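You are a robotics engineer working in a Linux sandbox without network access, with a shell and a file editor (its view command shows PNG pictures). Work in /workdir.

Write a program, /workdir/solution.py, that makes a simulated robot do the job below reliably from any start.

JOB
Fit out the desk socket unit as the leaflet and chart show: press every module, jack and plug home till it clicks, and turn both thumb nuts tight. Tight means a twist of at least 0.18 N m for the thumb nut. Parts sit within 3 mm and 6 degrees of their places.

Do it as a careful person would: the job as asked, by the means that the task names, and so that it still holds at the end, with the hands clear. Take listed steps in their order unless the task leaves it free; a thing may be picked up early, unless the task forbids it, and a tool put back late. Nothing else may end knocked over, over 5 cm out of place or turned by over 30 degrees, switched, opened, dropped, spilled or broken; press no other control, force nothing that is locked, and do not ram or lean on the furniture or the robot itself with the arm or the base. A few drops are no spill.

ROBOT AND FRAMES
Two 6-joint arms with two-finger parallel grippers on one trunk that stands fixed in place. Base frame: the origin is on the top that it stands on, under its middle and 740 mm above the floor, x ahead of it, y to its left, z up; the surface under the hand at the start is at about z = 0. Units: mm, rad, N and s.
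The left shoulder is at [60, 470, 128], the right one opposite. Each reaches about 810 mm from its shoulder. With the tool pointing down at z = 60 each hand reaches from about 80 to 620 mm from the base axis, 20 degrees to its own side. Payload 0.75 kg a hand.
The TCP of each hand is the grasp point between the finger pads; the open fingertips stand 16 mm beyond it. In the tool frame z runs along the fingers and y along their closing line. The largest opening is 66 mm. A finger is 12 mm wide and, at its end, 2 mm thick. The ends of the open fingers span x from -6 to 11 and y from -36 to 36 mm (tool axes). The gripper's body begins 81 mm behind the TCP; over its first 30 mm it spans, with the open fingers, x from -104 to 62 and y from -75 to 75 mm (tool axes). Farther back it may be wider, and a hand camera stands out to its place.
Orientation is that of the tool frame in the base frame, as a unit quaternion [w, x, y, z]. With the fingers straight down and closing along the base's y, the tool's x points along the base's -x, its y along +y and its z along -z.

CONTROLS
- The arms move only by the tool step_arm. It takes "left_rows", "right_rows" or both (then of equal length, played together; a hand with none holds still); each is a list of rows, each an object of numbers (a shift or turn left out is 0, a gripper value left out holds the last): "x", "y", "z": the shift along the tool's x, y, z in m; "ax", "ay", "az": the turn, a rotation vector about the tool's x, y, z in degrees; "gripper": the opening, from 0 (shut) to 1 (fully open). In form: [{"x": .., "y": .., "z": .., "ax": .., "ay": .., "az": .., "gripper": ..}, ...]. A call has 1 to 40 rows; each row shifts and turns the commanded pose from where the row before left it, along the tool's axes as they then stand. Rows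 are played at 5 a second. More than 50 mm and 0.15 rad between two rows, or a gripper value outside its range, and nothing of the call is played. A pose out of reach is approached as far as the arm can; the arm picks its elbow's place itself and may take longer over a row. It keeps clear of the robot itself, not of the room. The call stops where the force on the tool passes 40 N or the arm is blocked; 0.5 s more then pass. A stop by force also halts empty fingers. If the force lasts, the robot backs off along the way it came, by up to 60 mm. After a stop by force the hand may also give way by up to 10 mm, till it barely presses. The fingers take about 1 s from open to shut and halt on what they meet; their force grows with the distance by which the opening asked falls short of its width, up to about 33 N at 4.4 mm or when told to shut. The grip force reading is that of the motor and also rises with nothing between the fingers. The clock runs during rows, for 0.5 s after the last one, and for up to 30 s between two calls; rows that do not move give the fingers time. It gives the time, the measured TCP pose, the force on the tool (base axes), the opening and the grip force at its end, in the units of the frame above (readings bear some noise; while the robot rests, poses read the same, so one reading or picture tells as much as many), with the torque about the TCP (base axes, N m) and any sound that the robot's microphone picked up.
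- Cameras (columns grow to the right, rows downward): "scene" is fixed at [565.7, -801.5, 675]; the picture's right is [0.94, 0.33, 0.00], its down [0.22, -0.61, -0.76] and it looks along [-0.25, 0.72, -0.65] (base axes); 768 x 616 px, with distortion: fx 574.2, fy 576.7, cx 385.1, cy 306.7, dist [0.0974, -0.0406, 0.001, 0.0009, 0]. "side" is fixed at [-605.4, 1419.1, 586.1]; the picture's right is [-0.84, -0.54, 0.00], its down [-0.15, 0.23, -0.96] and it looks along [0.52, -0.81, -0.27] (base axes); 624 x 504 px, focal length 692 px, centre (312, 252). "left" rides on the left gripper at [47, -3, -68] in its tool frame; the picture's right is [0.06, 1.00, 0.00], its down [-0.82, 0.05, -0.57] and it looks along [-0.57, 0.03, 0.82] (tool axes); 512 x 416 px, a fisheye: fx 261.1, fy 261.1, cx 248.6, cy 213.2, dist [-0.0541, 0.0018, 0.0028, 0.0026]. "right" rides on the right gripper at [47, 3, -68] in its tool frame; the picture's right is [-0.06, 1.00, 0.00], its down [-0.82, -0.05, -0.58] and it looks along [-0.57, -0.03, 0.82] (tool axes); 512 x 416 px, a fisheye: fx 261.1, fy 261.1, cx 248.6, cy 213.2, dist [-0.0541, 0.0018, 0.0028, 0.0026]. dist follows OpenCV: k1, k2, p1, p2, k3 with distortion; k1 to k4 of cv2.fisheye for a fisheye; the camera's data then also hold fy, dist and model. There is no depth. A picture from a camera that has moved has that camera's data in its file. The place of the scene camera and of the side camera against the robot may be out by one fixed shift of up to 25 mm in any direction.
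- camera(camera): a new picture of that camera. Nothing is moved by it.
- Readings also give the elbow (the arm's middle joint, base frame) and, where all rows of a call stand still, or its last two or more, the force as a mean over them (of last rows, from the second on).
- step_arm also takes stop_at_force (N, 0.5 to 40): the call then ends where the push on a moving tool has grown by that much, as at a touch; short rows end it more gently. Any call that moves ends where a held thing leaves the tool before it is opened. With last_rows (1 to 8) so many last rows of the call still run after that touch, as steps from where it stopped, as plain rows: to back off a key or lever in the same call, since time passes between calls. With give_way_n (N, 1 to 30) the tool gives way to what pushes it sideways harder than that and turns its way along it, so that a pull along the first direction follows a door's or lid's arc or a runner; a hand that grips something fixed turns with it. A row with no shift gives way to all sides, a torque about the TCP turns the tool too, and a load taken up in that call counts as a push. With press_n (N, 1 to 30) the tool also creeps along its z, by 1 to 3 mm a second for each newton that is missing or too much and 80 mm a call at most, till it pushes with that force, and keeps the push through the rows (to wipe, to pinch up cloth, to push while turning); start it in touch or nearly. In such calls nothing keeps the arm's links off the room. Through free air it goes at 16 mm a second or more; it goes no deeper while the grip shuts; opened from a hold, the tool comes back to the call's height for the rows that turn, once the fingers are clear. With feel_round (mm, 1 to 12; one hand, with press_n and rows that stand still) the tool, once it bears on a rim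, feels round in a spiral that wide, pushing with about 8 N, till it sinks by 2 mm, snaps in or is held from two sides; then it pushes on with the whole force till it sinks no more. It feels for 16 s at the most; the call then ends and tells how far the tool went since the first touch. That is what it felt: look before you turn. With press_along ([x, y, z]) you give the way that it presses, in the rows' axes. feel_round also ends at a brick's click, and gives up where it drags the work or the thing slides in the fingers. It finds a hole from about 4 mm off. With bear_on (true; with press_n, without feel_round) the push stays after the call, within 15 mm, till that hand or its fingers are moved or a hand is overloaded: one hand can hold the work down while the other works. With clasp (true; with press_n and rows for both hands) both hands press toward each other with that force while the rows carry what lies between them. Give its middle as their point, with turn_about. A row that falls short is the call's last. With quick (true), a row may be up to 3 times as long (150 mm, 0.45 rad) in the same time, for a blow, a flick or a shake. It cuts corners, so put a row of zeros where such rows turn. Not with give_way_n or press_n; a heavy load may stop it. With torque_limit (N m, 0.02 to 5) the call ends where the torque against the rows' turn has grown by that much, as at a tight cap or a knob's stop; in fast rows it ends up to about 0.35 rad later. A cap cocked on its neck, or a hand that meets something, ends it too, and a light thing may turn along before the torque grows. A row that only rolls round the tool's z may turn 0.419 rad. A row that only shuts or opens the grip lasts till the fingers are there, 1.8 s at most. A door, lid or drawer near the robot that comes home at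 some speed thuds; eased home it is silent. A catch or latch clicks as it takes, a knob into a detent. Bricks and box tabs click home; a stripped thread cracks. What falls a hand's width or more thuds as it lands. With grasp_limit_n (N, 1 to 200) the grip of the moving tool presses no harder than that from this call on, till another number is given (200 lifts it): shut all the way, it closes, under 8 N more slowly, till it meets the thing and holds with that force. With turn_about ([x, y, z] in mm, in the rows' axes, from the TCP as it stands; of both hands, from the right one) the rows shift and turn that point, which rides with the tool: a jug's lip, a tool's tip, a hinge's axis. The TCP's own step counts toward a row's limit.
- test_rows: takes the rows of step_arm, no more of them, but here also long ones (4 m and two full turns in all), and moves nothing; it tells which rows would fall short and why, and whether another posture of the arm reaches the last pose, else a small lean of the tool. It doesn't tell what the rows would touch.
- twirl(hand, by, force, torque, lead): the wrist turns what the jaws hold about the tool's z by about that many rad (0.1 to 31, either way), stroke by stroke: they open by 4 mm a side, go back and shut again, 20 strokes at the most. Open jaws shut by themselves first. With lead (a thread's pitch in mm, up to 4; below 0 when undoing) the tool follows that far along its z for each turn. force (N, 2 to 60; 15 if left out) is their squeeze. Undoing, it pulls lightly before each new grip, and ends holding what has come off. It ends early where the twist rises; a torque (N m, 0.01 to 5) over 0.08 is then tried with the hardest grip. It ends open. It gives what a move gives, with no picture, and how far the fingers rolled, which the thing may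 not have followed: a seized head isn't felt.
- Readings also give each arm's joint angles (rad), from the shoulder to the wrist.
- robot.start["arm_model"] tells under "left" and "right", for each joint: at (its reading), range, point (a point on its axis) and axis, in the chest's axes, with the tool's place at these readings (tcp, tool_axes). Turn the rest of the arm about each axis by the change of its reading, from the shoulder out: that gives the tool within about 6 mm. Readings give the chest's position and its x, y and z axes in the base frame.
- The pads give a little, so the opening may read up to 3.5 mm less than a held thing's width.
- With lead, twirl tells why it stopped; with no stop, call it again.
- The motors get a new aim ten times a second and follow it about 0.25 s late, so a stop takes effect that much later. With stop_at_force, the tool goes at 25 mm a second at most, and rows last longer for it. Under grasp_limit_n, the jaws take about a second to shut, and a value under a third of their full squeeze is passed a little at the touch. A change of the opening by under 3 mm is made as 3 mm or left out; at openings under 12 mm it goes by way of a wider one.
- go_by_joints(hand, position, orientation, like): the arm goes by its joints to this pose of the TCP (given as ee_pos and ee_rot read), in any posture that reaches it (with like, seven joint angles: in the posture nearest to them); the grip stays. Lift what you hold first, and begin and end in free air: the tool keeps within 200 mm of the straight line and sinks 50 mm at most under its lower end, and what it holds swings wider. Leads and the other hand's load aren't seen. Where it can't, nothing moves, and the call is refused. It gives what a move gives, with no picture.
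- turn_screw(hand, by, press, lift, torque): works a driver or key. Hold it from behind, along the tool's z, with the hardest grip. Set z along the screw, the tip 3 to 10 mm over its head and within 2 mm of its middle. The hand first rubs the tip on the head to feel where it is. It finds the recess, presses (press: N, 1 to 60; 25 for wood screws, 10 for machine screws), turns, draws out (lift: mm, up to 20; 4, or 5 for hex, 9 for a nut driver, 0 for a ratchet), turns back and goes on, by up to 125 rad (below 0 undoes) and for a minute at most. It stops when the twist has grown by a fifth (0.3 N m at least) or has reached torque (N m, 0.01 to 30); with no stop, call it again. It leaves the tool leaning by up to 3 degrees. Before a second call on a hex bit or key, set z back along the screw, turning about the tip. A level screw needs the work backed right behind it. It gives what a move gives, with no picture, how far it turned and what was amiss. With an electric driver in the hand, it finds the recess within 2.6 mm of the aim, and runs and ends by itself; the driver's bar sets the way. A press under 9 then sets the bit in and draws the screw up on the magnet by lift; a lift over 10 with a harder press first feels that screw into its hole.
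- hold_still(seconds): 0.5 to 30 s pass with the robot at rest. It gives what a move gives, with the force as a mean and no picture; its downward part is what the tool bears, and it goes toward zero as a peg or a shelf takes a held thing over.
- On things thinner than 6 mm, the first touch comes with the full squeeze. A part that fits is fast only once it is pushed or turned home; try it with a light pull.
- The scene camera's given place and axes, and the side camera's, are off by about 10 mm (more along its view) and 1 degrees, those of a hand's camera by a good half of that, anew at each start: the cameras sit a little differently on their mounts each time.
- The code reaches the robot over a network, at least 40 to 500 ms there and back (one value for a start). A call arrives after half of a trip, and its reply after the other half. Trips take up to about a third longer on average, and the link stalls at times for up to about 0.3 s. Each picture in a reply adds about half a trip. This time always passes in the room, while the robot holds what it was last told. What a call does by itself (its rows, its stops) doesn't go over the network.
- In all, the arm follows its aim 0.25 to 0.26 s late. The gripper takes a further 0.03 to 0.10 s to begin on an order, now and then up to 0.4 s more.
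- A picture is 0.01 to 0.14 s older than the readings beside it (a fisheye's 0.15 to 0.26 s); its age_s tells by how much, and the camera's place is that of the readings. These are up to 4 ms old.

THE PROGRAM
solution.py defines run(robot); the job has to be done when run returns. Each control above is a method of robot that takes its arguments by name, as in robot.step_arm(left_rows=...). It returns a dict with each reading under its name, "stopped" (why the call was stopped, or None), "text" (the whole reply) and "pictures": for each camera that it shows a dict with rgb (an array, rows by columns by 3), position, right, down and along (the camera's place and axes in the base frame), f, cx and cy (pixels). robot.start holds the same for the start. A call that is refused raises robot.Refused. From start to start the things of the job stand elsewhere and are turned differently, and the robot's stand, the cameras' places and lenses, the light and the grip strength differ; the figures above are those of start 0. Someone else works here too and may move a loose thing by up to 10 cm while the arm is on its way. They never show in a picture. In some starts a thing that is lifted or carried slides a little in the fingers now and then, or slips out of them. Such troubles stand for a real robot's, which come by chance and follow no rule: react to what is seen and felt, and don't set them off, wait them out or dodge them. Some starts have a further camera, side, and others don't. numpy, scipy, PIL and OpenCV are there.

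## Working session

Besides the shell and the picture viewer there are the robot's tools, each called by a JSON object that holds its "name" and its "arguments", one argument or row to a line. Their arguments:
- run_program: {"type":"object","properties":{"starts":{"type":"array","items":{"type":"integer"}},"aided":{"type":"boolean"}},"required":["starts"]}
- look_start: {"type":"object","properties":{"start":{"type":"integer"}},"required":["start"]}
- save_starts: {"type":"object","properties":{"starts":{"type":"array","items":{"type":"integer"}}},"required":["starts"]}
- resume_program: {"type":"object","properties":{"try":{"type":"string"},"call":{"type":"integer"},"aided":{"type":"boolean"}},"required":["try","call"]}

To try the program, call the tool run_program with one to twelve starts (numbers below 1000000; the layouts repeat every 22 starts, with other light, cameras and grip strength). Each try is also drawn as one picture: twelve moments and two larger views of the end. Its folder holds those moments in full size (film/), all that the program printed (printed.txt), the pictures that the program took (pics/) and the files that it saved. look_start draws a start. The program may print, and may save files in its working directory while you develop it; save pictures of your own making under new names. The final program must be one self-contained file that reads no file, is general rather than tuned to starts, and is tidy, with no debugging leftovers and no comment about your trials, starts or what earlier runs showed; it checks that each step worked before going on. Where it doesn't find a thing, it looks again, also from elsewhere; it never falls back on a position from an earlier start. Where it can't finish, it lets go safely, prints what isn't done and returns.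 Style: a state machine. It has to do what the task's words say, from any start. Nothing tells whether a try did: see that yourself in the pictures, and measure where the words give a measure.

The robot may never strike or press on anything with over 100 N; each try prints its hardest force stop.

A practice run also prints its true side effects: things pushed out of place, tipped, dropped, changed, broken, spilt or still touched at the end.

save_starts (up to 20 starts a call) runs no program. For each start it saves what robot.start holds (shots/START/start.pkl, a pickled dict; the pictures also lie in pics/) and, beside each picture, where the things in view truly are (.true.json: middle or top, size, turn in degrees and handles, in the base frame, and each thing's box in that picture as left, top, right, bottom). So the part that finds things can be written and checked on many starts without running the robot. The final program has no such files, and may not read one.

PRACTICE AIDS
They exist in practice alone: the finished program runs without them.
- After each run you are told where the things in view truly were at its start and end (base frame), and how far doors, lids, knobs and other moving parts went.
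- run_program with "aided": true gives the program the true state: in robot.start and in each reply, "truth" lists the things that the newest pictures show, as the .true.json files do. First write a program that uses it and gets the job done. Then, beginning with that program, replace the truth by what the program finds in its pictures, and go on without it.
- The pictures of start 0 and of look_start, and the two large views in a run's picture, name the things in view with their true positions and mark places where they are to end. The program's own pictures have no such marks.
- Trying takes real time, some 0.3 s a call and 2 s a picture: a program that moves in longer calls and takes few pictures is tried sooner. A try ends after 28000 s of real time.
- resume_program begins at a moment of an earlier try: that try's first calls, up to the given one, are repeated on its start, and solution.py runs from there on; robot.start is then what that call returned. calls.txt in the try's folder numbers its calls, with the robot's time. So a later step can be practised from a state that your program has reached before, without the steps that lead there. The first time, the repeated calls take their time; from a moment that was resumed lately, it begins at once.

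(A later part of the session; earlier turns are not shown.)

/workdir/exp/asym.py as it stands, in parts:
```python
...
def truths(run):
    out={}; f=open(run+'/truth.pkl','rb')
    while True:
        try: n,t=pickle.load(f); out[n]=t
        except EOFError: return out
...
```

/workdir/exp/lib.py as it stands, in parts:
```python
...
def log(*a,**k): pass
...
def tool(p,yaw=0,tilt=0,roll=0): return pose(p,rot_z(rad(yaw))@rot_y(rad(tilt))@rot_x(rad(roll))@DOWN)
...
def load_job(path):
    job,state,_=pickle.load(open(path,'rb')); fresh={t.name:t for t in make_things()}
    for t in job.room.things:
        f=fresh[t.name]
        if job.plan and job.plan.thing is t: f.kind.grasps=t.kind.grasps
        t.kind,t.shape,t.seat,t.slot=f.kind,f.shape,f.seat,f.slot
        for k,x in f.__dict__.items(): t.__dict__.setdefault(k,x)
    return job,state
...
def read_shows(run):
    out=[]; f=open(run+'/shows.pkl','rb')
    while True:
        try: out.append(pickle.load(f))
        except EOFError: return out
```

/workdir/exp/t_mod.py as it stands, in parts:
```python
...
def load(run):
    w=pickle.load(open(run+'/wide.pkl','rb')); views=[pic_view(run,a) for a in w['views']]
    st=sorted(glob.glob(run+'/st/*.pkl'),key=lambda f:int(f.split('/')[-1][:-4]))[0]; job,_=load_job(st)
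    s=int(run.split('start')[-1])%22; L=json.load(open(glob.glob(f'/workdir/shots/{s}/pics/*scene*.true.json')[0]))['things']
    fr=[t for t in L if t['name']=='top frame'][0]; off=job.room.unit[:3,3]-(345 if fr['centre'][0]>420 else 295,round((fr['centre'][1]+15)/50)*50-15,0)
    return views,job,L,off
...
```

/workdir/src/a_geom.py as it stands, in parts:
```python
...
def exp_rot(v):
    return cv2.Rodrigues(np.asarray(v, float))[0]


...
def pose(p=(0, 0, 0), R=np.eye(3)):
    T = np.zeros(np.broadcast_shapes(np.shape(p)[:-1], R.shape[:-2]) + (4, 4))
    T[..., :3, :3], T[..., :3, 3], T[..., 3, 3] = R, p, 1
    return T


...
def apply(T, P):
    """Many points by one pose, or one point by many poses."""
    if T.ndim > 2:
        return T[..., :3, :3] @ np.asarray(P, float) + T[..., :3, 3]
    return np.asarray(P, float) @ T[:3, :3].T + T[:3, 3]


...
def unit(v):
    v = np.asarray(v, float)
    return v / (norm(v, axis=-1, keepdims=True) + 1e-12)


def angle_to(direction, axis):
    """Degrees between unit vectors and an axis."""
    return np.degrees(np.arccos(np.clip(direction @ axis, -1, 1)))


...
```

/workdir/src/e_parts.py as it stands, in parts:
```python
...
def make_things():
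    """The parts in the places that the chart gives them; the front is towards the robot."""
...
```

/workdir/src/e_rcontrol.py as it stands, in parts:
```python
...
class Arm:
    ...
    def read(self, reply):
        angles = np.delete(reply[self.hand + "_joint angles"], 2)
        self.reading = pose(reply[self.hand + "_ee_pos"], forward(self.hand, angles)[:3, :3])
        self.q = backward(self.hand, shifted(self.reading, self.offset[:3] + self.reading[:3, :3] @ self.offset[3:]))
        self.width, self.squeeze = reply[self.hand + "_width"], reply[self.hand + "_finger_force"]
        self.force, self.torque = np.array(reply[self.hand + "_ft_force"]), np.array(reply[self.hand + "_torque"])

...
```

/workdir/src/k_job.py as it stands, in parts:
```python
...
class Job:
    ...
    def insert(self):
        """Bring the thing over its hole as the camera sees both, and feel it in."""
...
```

View /workdir/v/a.png

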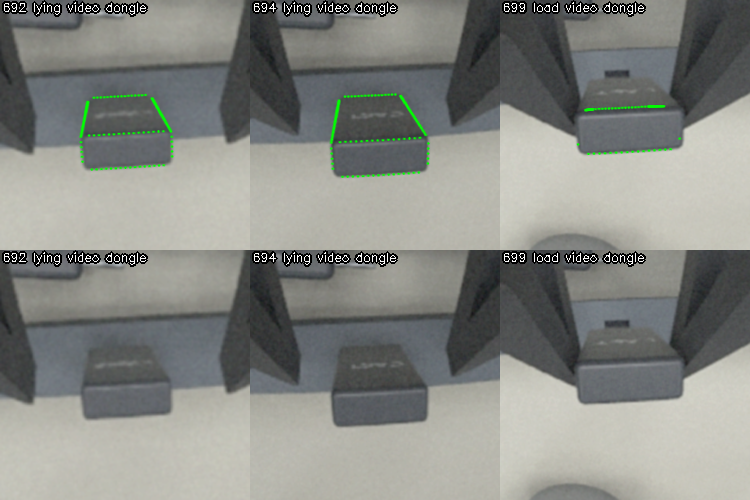

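```bash
cd /workdir; cat > exp/loads.py <<'E'
import sys; sys.path.insert(0,'/workdir/exp')
from asym import *
def offset(run):
    st=sorted(glob.glob(run+'/st/*.pkl'),key=lambda f:int(f.split('/')[-1][:-4]))[0]; job,_=load_job(st)
    s=int(run.split('start')[-1])%22; L=json.load(open(glob.glob(f'/workdir/shots/{s}/pics/*scene*.true.json')[0]))['things']
    fr=[t for t in L if t['name']=='top frame'][0]; U=np.array((345 if fr['centre'][0]>420 else 295,round((fr['centre'][1]+15)/50)*50-15,0.))
    return job.room.unit@inv(pose(U))
def events(pat):
    th={t.name:t for t in make_things()}
    for run in sorted(glob.glob('/workdir/runs/'+pat+'*')):
        tr=truths(run); M=offset(run); L={int(l.split()[0]):l for l in open(run+'/log.txt') if '  load ' in l}
        for e in read_shows(run):
            if e['tag']!='load' or e['n'] not in L: continue
            x=[float(a) for a in re.findall(r'-?\d+\.\d+',L[e['n']].split('load')[1])]; tool=e['view']['tool']; T=e['T']
            prior=pose(T[:3,3]-tool[:3,:3]@x[2:5],exp_rot(-tool[:3,:3]@rad(x[5:8]))@T[:3,:3]); t=th[e['name']]
            A=tr.get(e['n'],[]); A=A['things'] if isinstance(A,dict) else A; true=None
            if A and t.kind not in(NUT,PLUG):
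                true=min(A,key=lambda a:norm(apply(M,a['centre'])-apply(prior,t.shape.middle)))
                true=(apply(M,true['centre']),true['tilt']) if norm(apply(M,true['centre'])-apply(tool,TIP))<60 else None
            yield run,e,t,prior,x,true
def err(t,T,true): return (norm(apply(T,t.shape.middle)-true[0]),angle_to(T[:3,2],EZ)-true[1])
if __name__=='__main__':
    n=0
    for run,e,t,prior,x,true in events(sys.argv[1]):
        n+=1; jump=norm(apply(e['T'],t.shape.corners)-apply(prior,t.shape.corners),axis=1).max()
        if true is None:
            if jump>5: print(run[-2:],e['n'],t.name[:9],'m%.2f s%.2f jump %.0f'%(x[0],x[1],jump))
            continue
        a,b=err(t,prior,true),err(t,e['T'],true)
        if b[0]>4.5 or abs(b[1])>6: print(run[-2:],e['n'],t.name[:9],'m%.2f s%.2f jump %.0f'%(x[0],x[1],jump),'prior %.0f %.0f  after %.0f %.0f'%(*a,*b))
        elif jump>5: print(run[-2:],e['n'],t.name[:9],'GOOD jump %.0f'%jump,'prior %.0f %.0f'%a)
    print(n)
E
python exp/loads.py 031 | grep -v "t7.*switch\|^10.*\(switch\|black\)" | awk '{printf "%s | ",$0; if(NR%2==0) print ""}'
```

```text
t0 446 orange ja m0.68 s0.60 jump 13 prior 1 2  after 8 20 | t0 450 orange ja GOOD jump 13 prior 8 20 | 
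10 79 blank mod GOOD jump 12 prior 12 -0 | 10 123 white soc GOOD jump 8 prior 3 -7 | 
10 456 charging  GOOD jump 8 prior 3 -10 | 11 141 charging  GOOD jump 8 prior 6 -4 | 
11 460 yellow ja m0.79 s0.66 jump 6 prior 1 -0  after 2 -15 | 11 462 yellow ja m0.82 s0.67 jump 7 prior 2 -15  after 4 -8 | 
11 464 yellow ja m0.82 s0.70 jump 0 prior 3 -8  after 3 -8 | 11 469 yellow ja m0.79 s0.62 jump 1 prior 3 -8  after 2 -10 | 
11 527 orange ja m0.63 s0.35 jump 10 prior 6 2  after 2 -11 | 11 620 green jac m0.73 s0.43 jump 1 prior 4 2  after 5 1 | 
11 623 green jac m0.79 s0.57 jump 47 prior 4 -1  after 24 121 | 11 626 green jac GOOD jump 52 prior 24 48 | 
t2 317 yellow ja m0.66 s0.53 jump 12 prior 0 1  after 8 20 | t2 321 yellow ja GOOD jump 13 prior 8 18 | 
t2 582 orange ja GOOD jump 14 prior 7 -26 | t2 744 green jac m0.77 s0.55 jump 8 prior 2 -2  after 7 12 | 
t2 747 green jac m0.74 s0.48 jump 7 prior 7 -16  after 0 -12 | t2 751 green jac m0.74 s0.40 jump 1 prior 1 -11  after 1 -10 | 
t2 757 green jac m0.68 s0.33 jump 1 prior 1 -11  after 1 -9 | t2 760 green jac m0.73 s0.43 jump 1 prior 1 -10  after 2 -8 | 
t2 766 green jac m0.75 s0.49 jump 1 prior 1 -7  after 2 -7 | t2 769 green jac GOOD jump 5 prior 2 -9 | 
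t3 78 black car GOOD jump 5 prior 5 -2 | t3 210 blank mod GOOD jump 6 prior 6 -1 | 
t3 262 switch GOOD jump 11 prior 8 -3 | t3 566 green jac m0.77 s0.68 jump 17 prior 3 2  after 9 26 | 
t3 569 green jac GOOD jump 16 prior 10 -26 | t3 691 green jac m0.78 s0.57 jump 1 prior 4 -1  after 5 1 | 
t3 816 green jac m0.80 s0.64 jump 15 prior 3 1  after 8 27 | t3 819 green jac m0.79 s0.68 jump 0 prior 8 -26  after 8 -26 | 
t3 826 green jac GOOD jump 19 prior 10 -35 | t4 125 red socke GOOD jump 10 prior 8 0 | 
t4 132 red socke m0.68 s0.47 jump 5 prior 4 -13  after 2 -8 | t4 182 white car GOOD jump 14 prior 5 -17 | 
t4 258 switch GOOD jump 9 prior 8 -0 | t4 266 switch m0.71 s0.53 jump 53 prior 1 0  after 9 84 | 
t4 270 switch GOOD jump 53 prior 10 84 | t4 431 yellow ja m0.84 s0.75 jump 6 prior 0 0  after 4 -8 | 
t4 433 yellow ja m0.82 s0.72 jump 0 prior 4 -9  after 4 -8 | t4 438 yellow ja m0.81 s0.67 jump 2 prior 4 -8  after 4 -12 | 
t4 699 video don m0.88 s0.84 jump 16 prior 1 0  after 9 13 | t8 297 yellow ja GOOD jump 5 prior 5 1 | 
t8 686 charger m0.78 s0.83 jump 28 prior 0 0  after 16 24 | t8 690 charger m0.77 s0.78 jump 0 prior 16 25  after 16 24 | 
t8 693 charger m0.82 s0.87 jump 4 prior 12 -19  after 15 -18 | t8 700 charger GOOD jump 25 prior 15 -19 | 
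t8 707 charger m0.84 s0.94 jump 18 prior 2 -1  after 10 16 | t8 711 charger m0.83 s0.92 jump 0 prior 9 -16  after 9 -15 | 
t8 716 charger m0.77 s0.65 jump 13 prior 19 -40  after 28 -45 | t8 720 charger GOOD jump 53 prior 29 -45 | 
t8 750 receiver m0.81 s0.67 jump 11 prior 1 -0  after 7 -18 | t8 752 receiver m0.66 s0.55 jump 0 prior 6 -18  after 6 -18 | 
t8 805 video don m0.74 s0.72 jump 9 prior 1 1  after 7 6 | t8 808 video don GOOD jump 9 prior 6 -6 | 
t8 817 video don m0.81 s0.71 jump 8 prior 2 -1  after 6 3 | t8 820 video don m0.72 s0.58 jump 1 prior 6 -7  after 6 -7 | 
t8 824 video don m0.81 s0.71 jump 1 prior 6 -7  after 7 -7 | t9 177 blank mod GOOD jump 5 prior 5 -1 | 
t9 699 charger m0.86 s0.73 jump 5 prior 1 1  after 2 7 | t9 743 receiver m0.65 s0.55 jump 5 prior 3 8  after 2 12 | 
t9 745 receiver m0.72 s0.46 jump 1 prior 2 10  after 1 8 | t9 750 receiver m0.72 s0.53 jump 0 prior 1 8  after 1 8 | 
t9 756 receiver m0.72 s0.51 jump 1 prior 2 8  after 2 9 | t9 760 receiver m0.73 s0.65 jump 9 prior 2 -11  after 8 -5 | 
t9 764 receiver m0.69 s0.71 jump 14 prior 8 -6  after 12 16 | t9 768 receiver m0.76 s0.63 jump 0 prior 11 -28  after 11 -28 | 
t9 775 receiver m0.75 s0.63 jump 1 prior 10 -32  after 10 -33 | t9 778 receiver m0.78 s0.66 jump 1 prior 12 -33  after 12 -31 | 
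t9 785 receiver m0.68 s0.47 jump 1 prior 10 -44  after 11 -44 | t9 788 receiver m0.68 s0.44 jump 0 prior 10 -44  after 10 -44 | 
t9 795 receiver m0.73 s0.57 jump 0 prior 9 -52  after 10 -52 | t9 798 receiver m0.75 s0.62 jump 0 prior 9 -53  after 9 -53 | 
t9 802 receiver m0.72 s0.59 jump 1 prior 9 -59  after 9 -59 | t9 805 receiver m0.73 s0.61 jump 0 prior 9 -60  after 9 -60 | 
t9 812 receiver m0.69 s0.54 jump 0 prior 9 -65  after 9 -65 | t9 816 receiver m0.69 s0.50 jump 0 prior 9 -65  after 10 -66 | 
t9 819 receiver m0.73 s0.59 jump 0 prior 9 -66  after 9 -66 | t9 826 receiver m0.70 s0.61 jump 1 prior 9 -71  after 9 -73 | 
t9 864 memory st GOOD jump 5 prior 4 -0 | t9 868 memory st m0.83 s0.75 jump 10 prior 1 -0  after 7 2 | 
t9 871 memory st m0.79 s0.67 jump 1 prior 7 -3  after 7 -3 | t9 878 memory st m0.78 s0.72 jump 3 prior 8 -0  after 8 1 | 
t9 881 memory st m0.79 s0.65 jump 7 prior 7 -2  after 13 4 | t9 885 memory st m0.84 s0.78 jump 0 prior 13 -4  after 13 -4 | 
t9 892 memory st m0.84 s0.82 jump 0 prior 12 -2  after 12 -2 | t9 895 memory st m0.83 s0.78 jump 0 prior 13 -3  after 13 -3 | 
t9 902 memory st m0.85 s0.83 jump 0 prior 13 -3  after 13 -3 | t9 905 memory st m0.85 s0.81 jump 0 prior 12 -3  after 12 -2 | 
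t9 912 memory st m0.83 s0.75 jump 0 prior 12 -3  after 12 -2 | t9 915 memory st m0.84 s0.80 jump 0 prior 12 -2  after 12 -2 | 
t9 922 memory st m0.84 s0.82 jump 0 prior 13 -3  after 13 -3 | t9 925 memory st m0.85 s0.84 jump 1 prior 13 -3  after 13 -3 | 
t9 932 memory st m0.84 s0.79 jump 0 prior 13 -2  after 13 -2 | t9 936 memory st m0.77 s0.64 jump 0 prior 12 -2  after 12 -2 | 
t9 939 memory st m0.83 s0.80 jump 0 prior 13 -3  after 13 -3 | t9 946 memory st m0.82 s0.76 jump 0 prior 13 -3  after 13 -2 | 
t9 949 memory st m0.84 s0.81 jump 0 prior 13 -3  after 13 -2 | t9 956 memory st m0.83 s0.77 jump 1 prior 13 -1  after 13 -1 | 
t9 959 memory st m0.84 s0.80 jump 0 prior 13 -1  after 13 -1 | t9 966 memory st m0.84 s0.81 jump 0 prior 13 -2  after 13 -1 | 
t9 969 memory st m0.84 s0.84 jump 0 prior 13 -1  after 13 -1 | t9 976 memory st m0.84 s0.83 jump 0 prior 13 -1  after 13 -0 | 
t9 979 memory st m0.82 s0.81 jump 0 prior 13 -1  after 13 -1 | t9 986 memory st m0.84 s0.85 jump 1 prior 13 -0  after 13 -0 | 
t9 989 memory st m0.85 s0.85 jump 0 prior 13 -0  after 13 0 | t9 992 memory st m0.84 s0.83 jump 0 prior 13 -0  after 13 -0 | 
t9 999 memory st m0.82 s0.80 jump 0 prior 13 -1  after 13 -1 | t9 1002 memory st m0.85 s0.86 jump 0 prior 13 0  after 13 0 | 
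t9 1009 memory st m0.83 s0.83 jump 0 prior 13 -1  after 13 -0 | t9 1012 memory st m0.84 s0.84 jump 0 prior 13 0  after 13 0 | 
t9 1019 memory st m0.85 s0.86 jump 0 prior 13 0  after 13 0 | t9 1022 memory st m0.82 s0.83 jump 1 prior 13 0  after 13 0 | 
t9 1029 memory st m0.83 s0.82 jump 0 prior 13 -1  after 13 -0 | t9 1032 memory st m0.84 s0.83 jump 0 prior 13 -0  after 14 -1 | 
t9 1039 memory st m0.84 s0.84 jump 0 prior 14 0  after 14 0 | t9 1042 memory st m0.83 s0.82 jump 0 prior 13 -1  after 13 -1 | 
t9 1045 memory st m0.85 s0.83 jump 0 prior 13 -1  after 13 -0 | t9 1052 memory st m0.82 s0.80 jump 0 prior 13 0  after 13 0 | 
t9 1055 memory st m0.83 s0.83 jump 0 prior 14 -1  after 14 -0 | t9 1062 memory st m0.84 s0.82 jump 0 prior 14 0  after 13 0 | 
t9 1065 memory st m0.83 s0.80 jump 1 prior 14 -1  after 14 -1 | t9 1072 memory st m0.84 s0.82 jump 0 prior 14 -1  after 14 -1 | 
t9 1075 memory st m0.85 s0.85 jump 0 prior 13 -1  after 13 -1 | t9 1082 memory st m0.83 s0.79 jump 0 prior 14 -1  after 14 -1 | 
t9 1085 memory st m0.84 s0.85 jump 0 prior 14 -0  after 13 0 | t9 1092 memory st m0.84 s0.85 jump 0 prior 14 -1  after 13 -1 | 
t9 1095 memory st m0.84 s0.83 jump 0 prior 14 -1  after 14 -0 | t9 1098 memory st m0.83 s0.81 jump 0 prior 13 -0  after 13 -0 | 
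t9 1105 memory st m0.85 s0.87 jump 0 prior 14 -1  after 14 -1 | t9 1108 memory st m0.85 s0.85 jump 0 prior 14 -0  after 14 -0 | 
t9 1115 memory st m0.84 s0.82 jump 1 prior 14 -1  after 14 -0 | t9 1118 memory st m0.84 s0.83 jump 0 prior 14 -1  after 14 -1 | 
t9 1125 memory st m0.82 s0.79 jump 0 prior 14 -1  after 14 -1 | t9 1128 memory st m0.83 s0.81 jump 0 prior 14 -2  after 14 -2 | 
t9 1135 memory st m0.82 s0.78 jump 0 prior 14 -2  after 14 -2 | t9 1138 memory st m0.85 s0.84 jump 0 prior 14 -1  after 14 -1 | 
t9 1145 memory st m0.85 s0.83 jump 0 prior 14 -1  after 14 -1 | t9 1148 memory st m0.82 s0.78 jump 0 prior 14 -1  after 14 -1 | 
t9 1151 memory st m0.83 s0.80 jump 0 prior 14 -1  after 13 -1 | t9 1158 memory st m0.82 s0.78 jump 1 prior 14 -1  after 14 -1 | 
t9 1161 memory st m0.82 s0.79 jump 0 prior 13 -1  after 13 -0 | t9 1168 memory st m0.82 s0.80 jump 0 prior 14 -1  after 14 -1 | 
t9 1171 memory st m0.82 s0.77 jump 0 prior 14 -0  after 14 -0 | t9 1178 memory st m0.83 s0.81 jump 0 prior 14 1  after 14 0 | 
t9 1181 memory st m0.83 s0.81 jump 0 prior 13 0  after 13 1 | t9 1188 memory st m0.82 s0.79 jump 0 prior 14 0  after 14 0 | 
t9 1191 memory st m0.82 s0.79 jump 0 prior 14 -1  after 14 -0 | t9 1198 memory st m0.82 s0.80 jump 1 prior 14 0  after 14 0 | 
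t9 1201 memory st m0.82 s0.81 jump 0 prior 13 1  after 13 1 | t9 1204 memory st m0.83 s0.81 jump 1 prior 12 -1  after 12 1 | 
t9 1211 memory st m0.83 s0.78 jump 0 prior 11 1  after 11 1 | t9 1214 memory st m0.82 s0.76 jump 0 prior 12 -1  after 12 -0 | 
t9 1221 memory st m0.84 s0.81 jump 1 prior 12 -1  after 12 1 | t9 1224 memory st m0.85 s0.84 jump 1 prior 12 0  after 12 0 | 
t9 1231 memory st m0.84 s0.83 jump 0 prior 13 0  after 13 0 | t9 1234 memory st m0.85 s0.85 jump 0 prior 13 0  after 13 0 | 
t9 1241 memory st m0.84 s0.83 jump 0 prior 13 -1  after 13 -1 | t9 1244 memory st m0.84 s0.82 jump 0 prior 13 -1  after 12 -1 | 
t9 1251 memory st m0.83 s0.79 jump 0 prior 12 -1  after 12 -1 | t9 1254 memory st m0.80 s0.73 jump 0 prior 12 -1  after 12 -1 | 
t9 1257 memory st m0.84 s0.82 jump 0 prior 13 -2  after 13 -1 | t9 1264 memory st m0.83 s0.78 jump 0 prior 12 -2  after 12 -2 | 
t9 1267 memory st m0.84 s0.81 jump 0 prior 12 -2  after 12 -1 | t9 1274 memory st m0.84 s0.82 jump 0 prior 13 -0  after 13 -0 | 
t9 1277 memory st m0.84 s0.83 jump 0 prior 13 -2  after 13 -2 | t9 1284 memory st m0.84 s0.82 jump 0 prior 13 -1  after 13 -1 | 
t9 1287 memory st m0.85 s0.86 jump 0 prior 12 -0  after 12 -1 | t9 1294 memory st m0.81 s0.76 jump 1 prior 13 -0  after 13 -0 | 
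t9 1297 memory st m0.82 s0.77 jump 0 prior 12 -1  after 12 -1 | t9 1304 memory st m0.84 s0.85 jump 0 prior 12 -0  after 13 -0 | 
t9 1308 memory st m0.75 s0.59 jump 0 prior 11 0  after 11 0 | t9 1311 memory st m0.84 s0.81 jump 0 prior 13 -1  after 13 -1 | 
t9 1318 memory st m0.84 s0.83 jump 0 prior 13 -1  after 13 -0 | t9 1321 memory st m0.82 s0.79 jump 0 prior 12 -1  after 12 -0 | 
t9 1328 memory st m0.85 s0.84 jump 0 prior 13 -1  after 13 -1 | t9 1331 memory st m0.83 s0.81 jump 0 prior 13 -1  after 13 -1 | 
t9 1338 memory st m0.81 s0.76 jump 0 prior 13 -0  after 13 0 | t9 1341 memory st m0.86 s0.88 jump 0 prior 13 -0  after 13 -0 | 
t9 1348 memory st m0.84 s0.84 jump 1 prior 13 -1  after 13 -1 | t9 1351 memory st m0.84 s0.84 jump 0 prior 13 -1  after 13 -1 | 
t9 1358 memory st m0.84 s0.81 jump 1 prior 13 -1  after 13 0 | t9 1361 memory st m0.85 s0.83 jump 0 prior 12 0  after 12 -0 | 
t9 1364 memory st m0.82 s0.77 jump 0 prior 13 -1  after 13 -0 | t9 1371 memory st m0.83 s0.78 jump 1 prior 13 1  after 12 0 | 
t9 1374 memory st m0.81 s0.76 jump 1 prior 12 0  after 12 1 | t9 1381 memory st m0.83 s0.81 jump 1 prior 11 -1  after 11 0 | 
t9 1384 memory st m0.83 s0.80 jump 1 prior 12 0  after 11 1 | t9 1391 memory st m0.82 s0.82 jump 0 prior 12 -0  after 12 0 | 
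t9 1394 memory st m0.82 s0.80 jump 0 prior 12 0  after 12 0 | t9 1401 memory st m0.83 s0.80 jump 0 prior 12 -1  after 12 -0 | 
t9 1404 memory st m0.81 s0.76 jump 0 prior 12 -1  after 12 -1 | t9 1411 memory st m0.80 s0.72 jump 0 prior 12 -1  after 12 -0 | 
t9 1414 memory st m0.83 s0.80 jump 0 prior 12 -0  after 12 -0 | t9 1417 memory st m0.86 s0.84 jump 1 prior 9 -1  after 9 0 | 
t9 1424 memory st m0.82 s0.75 jump 2 prior 10 -0  after 10 2 | t9 1427 memory st m0.82 s0.74 jump 0 prior 10 -2  after 10 -1 | 
t9 1434 memory st m0.83 s0.74 jump 8 prior 11 -2  after 6 6 | t9 1437 memory st m0.76 s0.59 jump 1 prior 6 6  after 6 6 | 
t9 1440 memory st m0.81 s0.69 jump 0 prior 6 -6  after 6 -6 | t9 1448 memory st m0.80 s0.64 jump 9 prior 8 -0  after 5 9 | 
t9 1451 memory st m0.81 s0.68 jump 7 prior 5 -12  after 6 1 | t9 1463 memory st GOOD jump 6 prior 7 -0 | 
t9 1466 memory st m0.80 s0.65 jump 0 prior 4 -3  after 5 -3 | t9 1474 memory st m0.75 s0.55 jump 2 prior 6 -0  after 6 1 | 
t9 1477 memory st m0.76 s0.54 jump 0 prior 6 -4  after 6 -3 | t9 1485 memory st m0.81 s0.70 jump 11 prior 7 -7  after 6 8 | 
t9 1526 memory st GOOD jump 6 prior 4 -5 | t9 1537 memory st m0.81 s0.69 jump 5 prior 2 0  after 5 1 | 
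t9 1541 memory st m0.78 s0.61 jump 12 prior 5 -0  after 12 17 | 963 | 
```

```bash
cd /workdir
cat > /tmp/a.py <<'E'
import sys; sys.path.insert(0,'/workdir/exp')
from loads import *
last=None; cache={}
for run,e,t,prior,x,true in events('031'):
    if run not in cache: cache[run]=open(run+'/log.txt').read().split('\n')
    if true is None: last=None; continue
    tool=e['view']['tool']; g=apply(inv(tool),true[0])
    if last and last[0]==(run,t.name,e['view']['hand']):
        seg=' '.join(l for l in cache[run] if l[:1].isdigit() and last[2]<int(l.split()[0])<=e['n'])
        d=g-last[1]
        if 'shut' not in seg and 'felt' not in seg and 'TROUBLE' not in seg and norm(d)>2.4: print(run[-2:],e['n'],t.name[:9],'carry tool',d.round(),'world',(tool[:3,:3]@d).round(),'tilt err %.0f'%err(t,prior,true)[1],'down in tool',(-tool[2,:3]).round(1))
    else:
        d=true[0]-apply(prior,t.shape.middle)
        if norm(d)>3.3: print(run[-2:],e['n'],t.name[:9],'first tool',(d@tool[:3,:3]).round(),'world',d.round(),'tilt err %.0f'%err(t,prior,true)[1])
    last=((run,t.name,e['view']['hand']),g,e['n'])
E
python /tmp/a.py | grep -v "t7.*switch\|^10.*\(switch\|black\)" | head -40
```

```text
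t0 285 switch carry tool [-2. -1.  2.] world [-1. -1. -3.] tilt err -1 down in tool [-0.5 -0.   0.9]
10 79 blank mod first tool [-8. -1.  8.] world [-12.   0.  -0.] tilt err -0
11 141 charging  carry tool [-1. -0.  6.] world [ 0.  1. -6.] tilt err -4 down in tool [-0. -0.  1.]
t2 299 yellow ja carry tool [-2. -1. -2.] world [ 2.  2. -1.] tilt err 1 down in tool [-0.9 -0.   0.4]
t2 442 purple ja carry tool [-1.  0. -2.] world [ 1.  2. -0.] tilt err 1 down in tool [-0.9 -0.   0.4]
t2 947 yellow ja first tool [ 3. -1. -3.] world [3. 1. 3.] tilt err -0
t3 78 black car carry tool [-2.  0.  6.] world [ 0. -0. -6.] tilt err -2 down in tool [-0.2  0.   1. ]
t3 210 blank mod carry tool [-0. -1.  6.] world [-1.  1. -5.] tilt err -1 down in tool [-0.3 -0.   1. ]
t3 262 switch carry tool [-1. -0.  8.] world [-0.  3. -8.] tilt err -3 down in tool [-0.5 -0.   0.9]
t3 691 green jac carry tool [0. 0. 3.] world [ 0.  0. -3.] tilt err -1 down in tool [0. 0. 1.]
t4 125 red socke first tool [ 7. -0.  4.] world [-7. -4. -0.] tilt err 0
t4 177 white car carry tool [-1.  1.  2.] world [-0. -0. -2.] tilt err -3 down in tool [-0.5  0.   0.9]
t4 258 switch first tool [7. 1. 4.] world [-8. -2. -0.] tilt err -0
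t8 297 yellow ja first tool [-5. -0.  0.] world [ 4. -3.  0.] tilt err 1
t8 693 charger carry tool [-2.  1.  5.] world [-0. -1. -6.] tilt err -19 down in tool [-0.4  0.   0.9]
t8 723 charger carry tool [1. 1. 3.] world [ 0. -1. -3.] tilt err -1 down in tool [0.3 0.  0.9]
t8 808 video don carry tool [ 0. -1.  2.] world [ 1. -0. -2.] tilt err -6 down in tool [0.1 0.  1. ]
t9 177 blank mod carry tool [-1. -0.  5.] world [-0.  0. -6.] tilt err -1 down in tool [-0.3 -0.   1. ]
t9 396 green jac carry tool [2. 1. 2.] world [ 2. -1. -2.] tilt err -1 down in tool [-0. -0.  1.]
t9 1311 memory st carry tool [ 1.  2. -1.] world [-2. -1.  1.] tilt err -1 down in tool [-0. -0.  1.]
t9 1417 memory st carry tool [-1.  0.  2.] world [-0.  1. -2.] tilt err -1 down in tool [0. 0. 1.]
t9 1524 memory st first tool [ 3.  0. -2.] world [-2. -0.  3.] tilt err -5
```

```bash
cd /workdir; cat > /tmp/a.py <<'E'
import sys; sys.path.insert(0,'/workdir/exp')
from loads import *
for run,ns in(('031_start4',(125,258)),('031_start10',(79,)),('031_start8',(297,))):
    run='/workdir/runs/'+run; tr=truths(run); M=offset(run); th={t.name:t for t in make_things()}
    for n in ns:
        for e in read_shows(run):
            if n-7<=e['n']<=n:
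                A=tr[e['n']]; A=A['things'] if isinstance(A,dict) else A; mid=apply(e['T'],th[e['name']].shape.middle)
                a=min(A,key=lambda a:norm(apply(M,a['centre'])-mid)); print(run[-2:],e['n'],e['tag'],mid.round(),apply(M,a['centre']).round(),a['tilt'],a['yaw'],'tool',e['view']['tool'][:3,3].round(),e['view']['tool'][:3,2].round(1))
E
python /tmp/a.py; ./lg 031_start4 116 126 xxx
```

```text
t4 119 lying [  51. -294.   21.] [  50. -294.   21.] 0 -121.0 tool [  68. -285.   96.] [-0.4 -0.3 -0.9]
t4 121 lying [  51. -294.   21.] [  50. -294.   21.] 0 -121.0 tool [  66. -285.   61.] [-0.4 -0.3 -0.9]
t4 125 load [  46. -299.   82.] [  44. -299.   81.] 0 -146.0 tool [  58. -291.  106.] [-0.4 -0.3 -0.9]
t4 252 lying [ 92. -29.  24.] [ 92. -28.  24.] 0 169.0 tool [111. -23.  96.] [-0.5 -0.1 -0.9]
t4 254 lying [ 92. -29.  24.] [ 92. -28.  24.] 0 169.0 tool [110. -24.  62.] [-0.5 -0.1 -0.9]
t4 258 load [ 83. -28.  81.] [ 83. -28.  81.] 1 -166.0 tool [ 99. -24. 103.] [-0.5 -0.1 -0.9]
10 72 lying [ 15. 114.  20.] [ 16. 113.  21.] 0 -28.0 tool [ 38. 117.  93.] [-0.7 -0.  -0.7]
10 74 lying [ 15. 114.  20.] [ 16. 113.  21.] 0 -28.0 tool [ 33. 116.  59.] [-0.7 -0.  -0.7]
10 79 load [  8. 115.  79.] [  8. 115.  80.] 1 -3.0 tool [ 24. 115. 106.] [-0.7 -0.  -0.7]
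t8 290 lying [281.  -1.   9.] [281.  -1.   9.] 84 32.0 tool [276.   6.  71.] [ 0.1 -0.  -1. ]
t8 292 lying [281.  -2.   9.] [281.  -1.   9.] 84 32.0 tool [278.   6.  37.] [ 0.1 -0.  -1. ]
t8 297 load [287.  -1.  69.] [287.  -1.  68.] 84 59.0 tool [278.   5.  76.] [ 0.1 -0.  -1. ]
116   CHOOSE charging module
116   APPROACH red socket
116   pick 7.6 right site 38.5 46.8 open 66.0 tilt 30 skew 28 [50.8 -293.9 21.3]
119   lying 0.85 0.71 [0.2 0.1 -0.1 -0.0 -0.0 -0.0]
119   TAKE red socket
119   pick 7.4 right site 38.5 46.8 open 66.0 tilt 30 skew 28 [51.0 -293.8 21.2]
121   lying 0.84 0.68 [-0.1 -0.2 -0.1 -0.1 -0.1 0.1]
122   reached [0.3 0.1 0.5] [-0.7 1.0 -0.1]
123   shut 46.5 46.8 [-0.5 -0.8 0.1]
125   load 0.77 0.51 [5.1 -0.5 1.8] [0.8 -4.5 -1.6] 46.5
125   DECIDE red socket
125   next 3.9 right tilt 34
125   INSERT red socket
```

```bash
cd /workdir; X="APPROACH|CHOOSE|DECIDE|reached|TAKE |place 0|host 0|lying|shut"; ./lg 031_start0 80 132 "$X"; echo; ./lg 031_start4 160 196 "$X"; echo;  ./lg 031_start10 100 134 "$X"
```

```text
80   over [-0.9 1.1 0.7] [-0.5 0.9 0.0]
81   TEXT [-3.1, 1.4, -1.5]
82   felt [0.8 -3.3 28.9] [1.0 -1.6 0.0]
83   load 0.83 0.70 [2.5 0.2 1.3] [-0.3 4.5 0.2] 46.4
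83   in? [0.7 -6.4 28.9 -6.8 -3.2 2.7]
86   load 0.77 0.64 [0.2 0.1 0.2] [-0.2 0.4 -0.0] 46.4
90   over [1.0 -0.9 2.8] [-0.5 0.9 0.0]
91   TEXT [-2.4, 3.7, -1.0]
92   felt [1.2 -2.6 30.0] [1.2 -3.2 0.6]
93   load 0.77 0.66 [-0.8 0.1 -0.6] [-0.1 -1.5 -0.3] 46.4
93   in? [1.1 -1.9 30.0 -1.1 -0.8 -0.2]
96   load 0.75 0.62 [-0.1 0.0 -0.2] [-0.0 -0.2 -0.1] 46.4
99   over [-0.9 2.0 2.4] [-0.5 0.9 0.0]
100   TEXT [-2.1, 2.6, -1.3]
101   felt [1.7 -2.8 29.5] [0.1 0.0 0.4]
102   load 0.79 0.65 [-0.9 0.0 -1.1] [-0.1 -1.8 0.1] 46.4
102   in? [1.5 -1.4 30.0 -0.9 -1.7 -2.9]
105   load 0.77 0.64 [-0.2 0.1 -0.1] [-0.2 -0.4 0.1] 46.4
107   over [-0.9 -1.0 1.9] [-0.5 0.9 0.0]
108   TEXT [-2.2, 0.6, -1.9]
109   felt [0.1 -5.5 28.3] [0.3 -0.2 -0.5]
110   load 0.82 0.69 [3.4 0.0 1.4] [0.1 6.0 -0.1] 46.4
110   in? [0.1 -9.5 28.7 -8.2 -2.1 1.7]
113   load 0.80 0.67 [0.4 0.0 0.1] [-0.0 0.7 -0.0] 46.4
117   over [1.8 -0.2 3.6] [-0.5 0.9 0.0]
118   TEXT [-1.3, 1.9, -1.2]
119   felt [2.7 -3.0 29.9] [-0.2 -1.9 1.4]
120   load 0.77 0.65 [-0.6 0.1 -0.5] [0.1 -1.2 -0.3] 46.4
120   in? [2.7 -2.5 29.9 -1.3 -0.8 -0.6]
121   TROUBLE it does not go in
121   RECOVER charging module
124   load 0.77 0.66 [-0.5 -0.2 -0.5] [0.1 -0.9 0.0] 46.4
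124   next 4.2 left tilt 25
124   SET_DOWN charging module
124   down at [160.0 120.0 21.0] [0.0 0.0 1.0]
126   load 0.87 0.77 [0.6 -0.2 0.1] [0.2 1.1 -0.1] 46.4
128   down [0.0 0.7 0.2] [-0.2 2.0 2.5]
131   pick 1.1 left site 38.5 46.8 open 62.8 tilt 15 skew 0 [160.0 120.7 21.0]

160   push 10 52.9 [0.1 0.1 7.0]
161   TEXT heard: snap
161   push 18 51.7 [2.3 -2.9 13.7]
164   INSPECT red socket
165   seated 0.81 0.60 [-0.2 -0.0 -0.2 -0.1 -0.3 0.1]
166   pick 6.4 left site 38.5 46.8 open 66.0 tilt 30 skew 14 [82.6 322.8 21.5]
168   pick 6.2 left site 38.5 46.8 open 66.0 tilt 30 skew 14 [82.8 322.2 21.3]
174   load 0.78 0.75 [1.1 0.3 1.0] [-1.0 1.4 0.6] 45.9
174   next 1.7 left tilt 29
174   INSERT white carrier
177   load 0.79 0.70 [0.8 -0.0 2.2] [0.6 2.1 -0.9] 45.9
179   over [-0.6 0.1 1.6] [-0.4 0.9 0.0]
180   TEXT [-0.9, 9.2, -9.4] | sank
181   felt [-0.0 3.6 21.0] [-0.3 -0.7 -0.3]
182   load 0.79 0.66 [11.3 -0.0 2.0] [0.1 17.1 -0.2] 45.9
182   in? [0.0 -7.2 24.9 -20.2 0.3 1.3]
183   TROUBLE it does not go in
183   RECOVER white carrier
186   load 0.78 0.60 [0.2 0.2 -0.1] [-0.3 0.1 -0.2] 45.9
186   next 0.9 left tilt 10
186   INSERT white carrier
189   load 0.79 0.58 [0.2 -0.0 0.2] [0.0 0.5 0.1] 45.9
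193   over [0.1 1.1 5.1] [-0.4 0.9 0.0]
194   TEXT [-2.2, 1.4, -31.2] | heard: snap | sank
195   felt [0.6 -2.7 -1.0] [1.3 -2.2 1.5]

100   over [-0.1 -1.1 1.9] [-0.7 -0.7 0.0]
101   TEXT [-2.2, -0.7, -30.2] | heard: snap | sank
102   felt [0.1 0.5 0.4] [1.5 -0.2 -1.3]
104   INSPECT blank module
105   seated 0.78 0.94 [-0.1 -0.0 0.6 -0.3 -0.2 0.4]
106   pick 0.1 left site 38.5 46.8 open 62.8 tilt 1 skew 0 [404.9 212.0 21.5]
109   pick 0.1 left site 38.5 46.8 open 62.8 tilt 1 skew 0 [404.3 212.1 21.6]
116   load 0.67 0.47 [0.2 -0.2 -0.2] [0.1 0.3 0.1] 46.0
116   next 0.1 left tilt 0
116   INSERT white socket
119   load 0.74 0.53 [0.1 -0.4 0.2] [0.6 0.1 -0.0] 46.0
120   over [-0.5 0.7 2.6] [-0.5 0.9 0.0]
121   TEXT [-0.5, -0.3, -2.6]
122   felt [-0.3 -2.0 28.4] [0.4 -1.8 0.4]
123   load 0.77 0.59 [-6.4 0.0 -1.2] [0.1 -9.3 -0.6] 46.0
123   in? [0.6 -9.0 29.4 -10.1 -0.2 2.4]
124   TROUBLE it does not go in
124   RECOVER white socket
127   load 0.73 0.53 [1.5 0.0 0.6] [-0.0 2.2 -0.1] 46.0
127   next 0.3 left tilt 7
127   INSERT white socket
130   load 0.76 0.55 [-0.0 -0.0 -0.1] [0.1 -0.1 0.0] 46.0
134   over [-0.3 -0.4 3.0] [-0.5 0.9 0.0]
```

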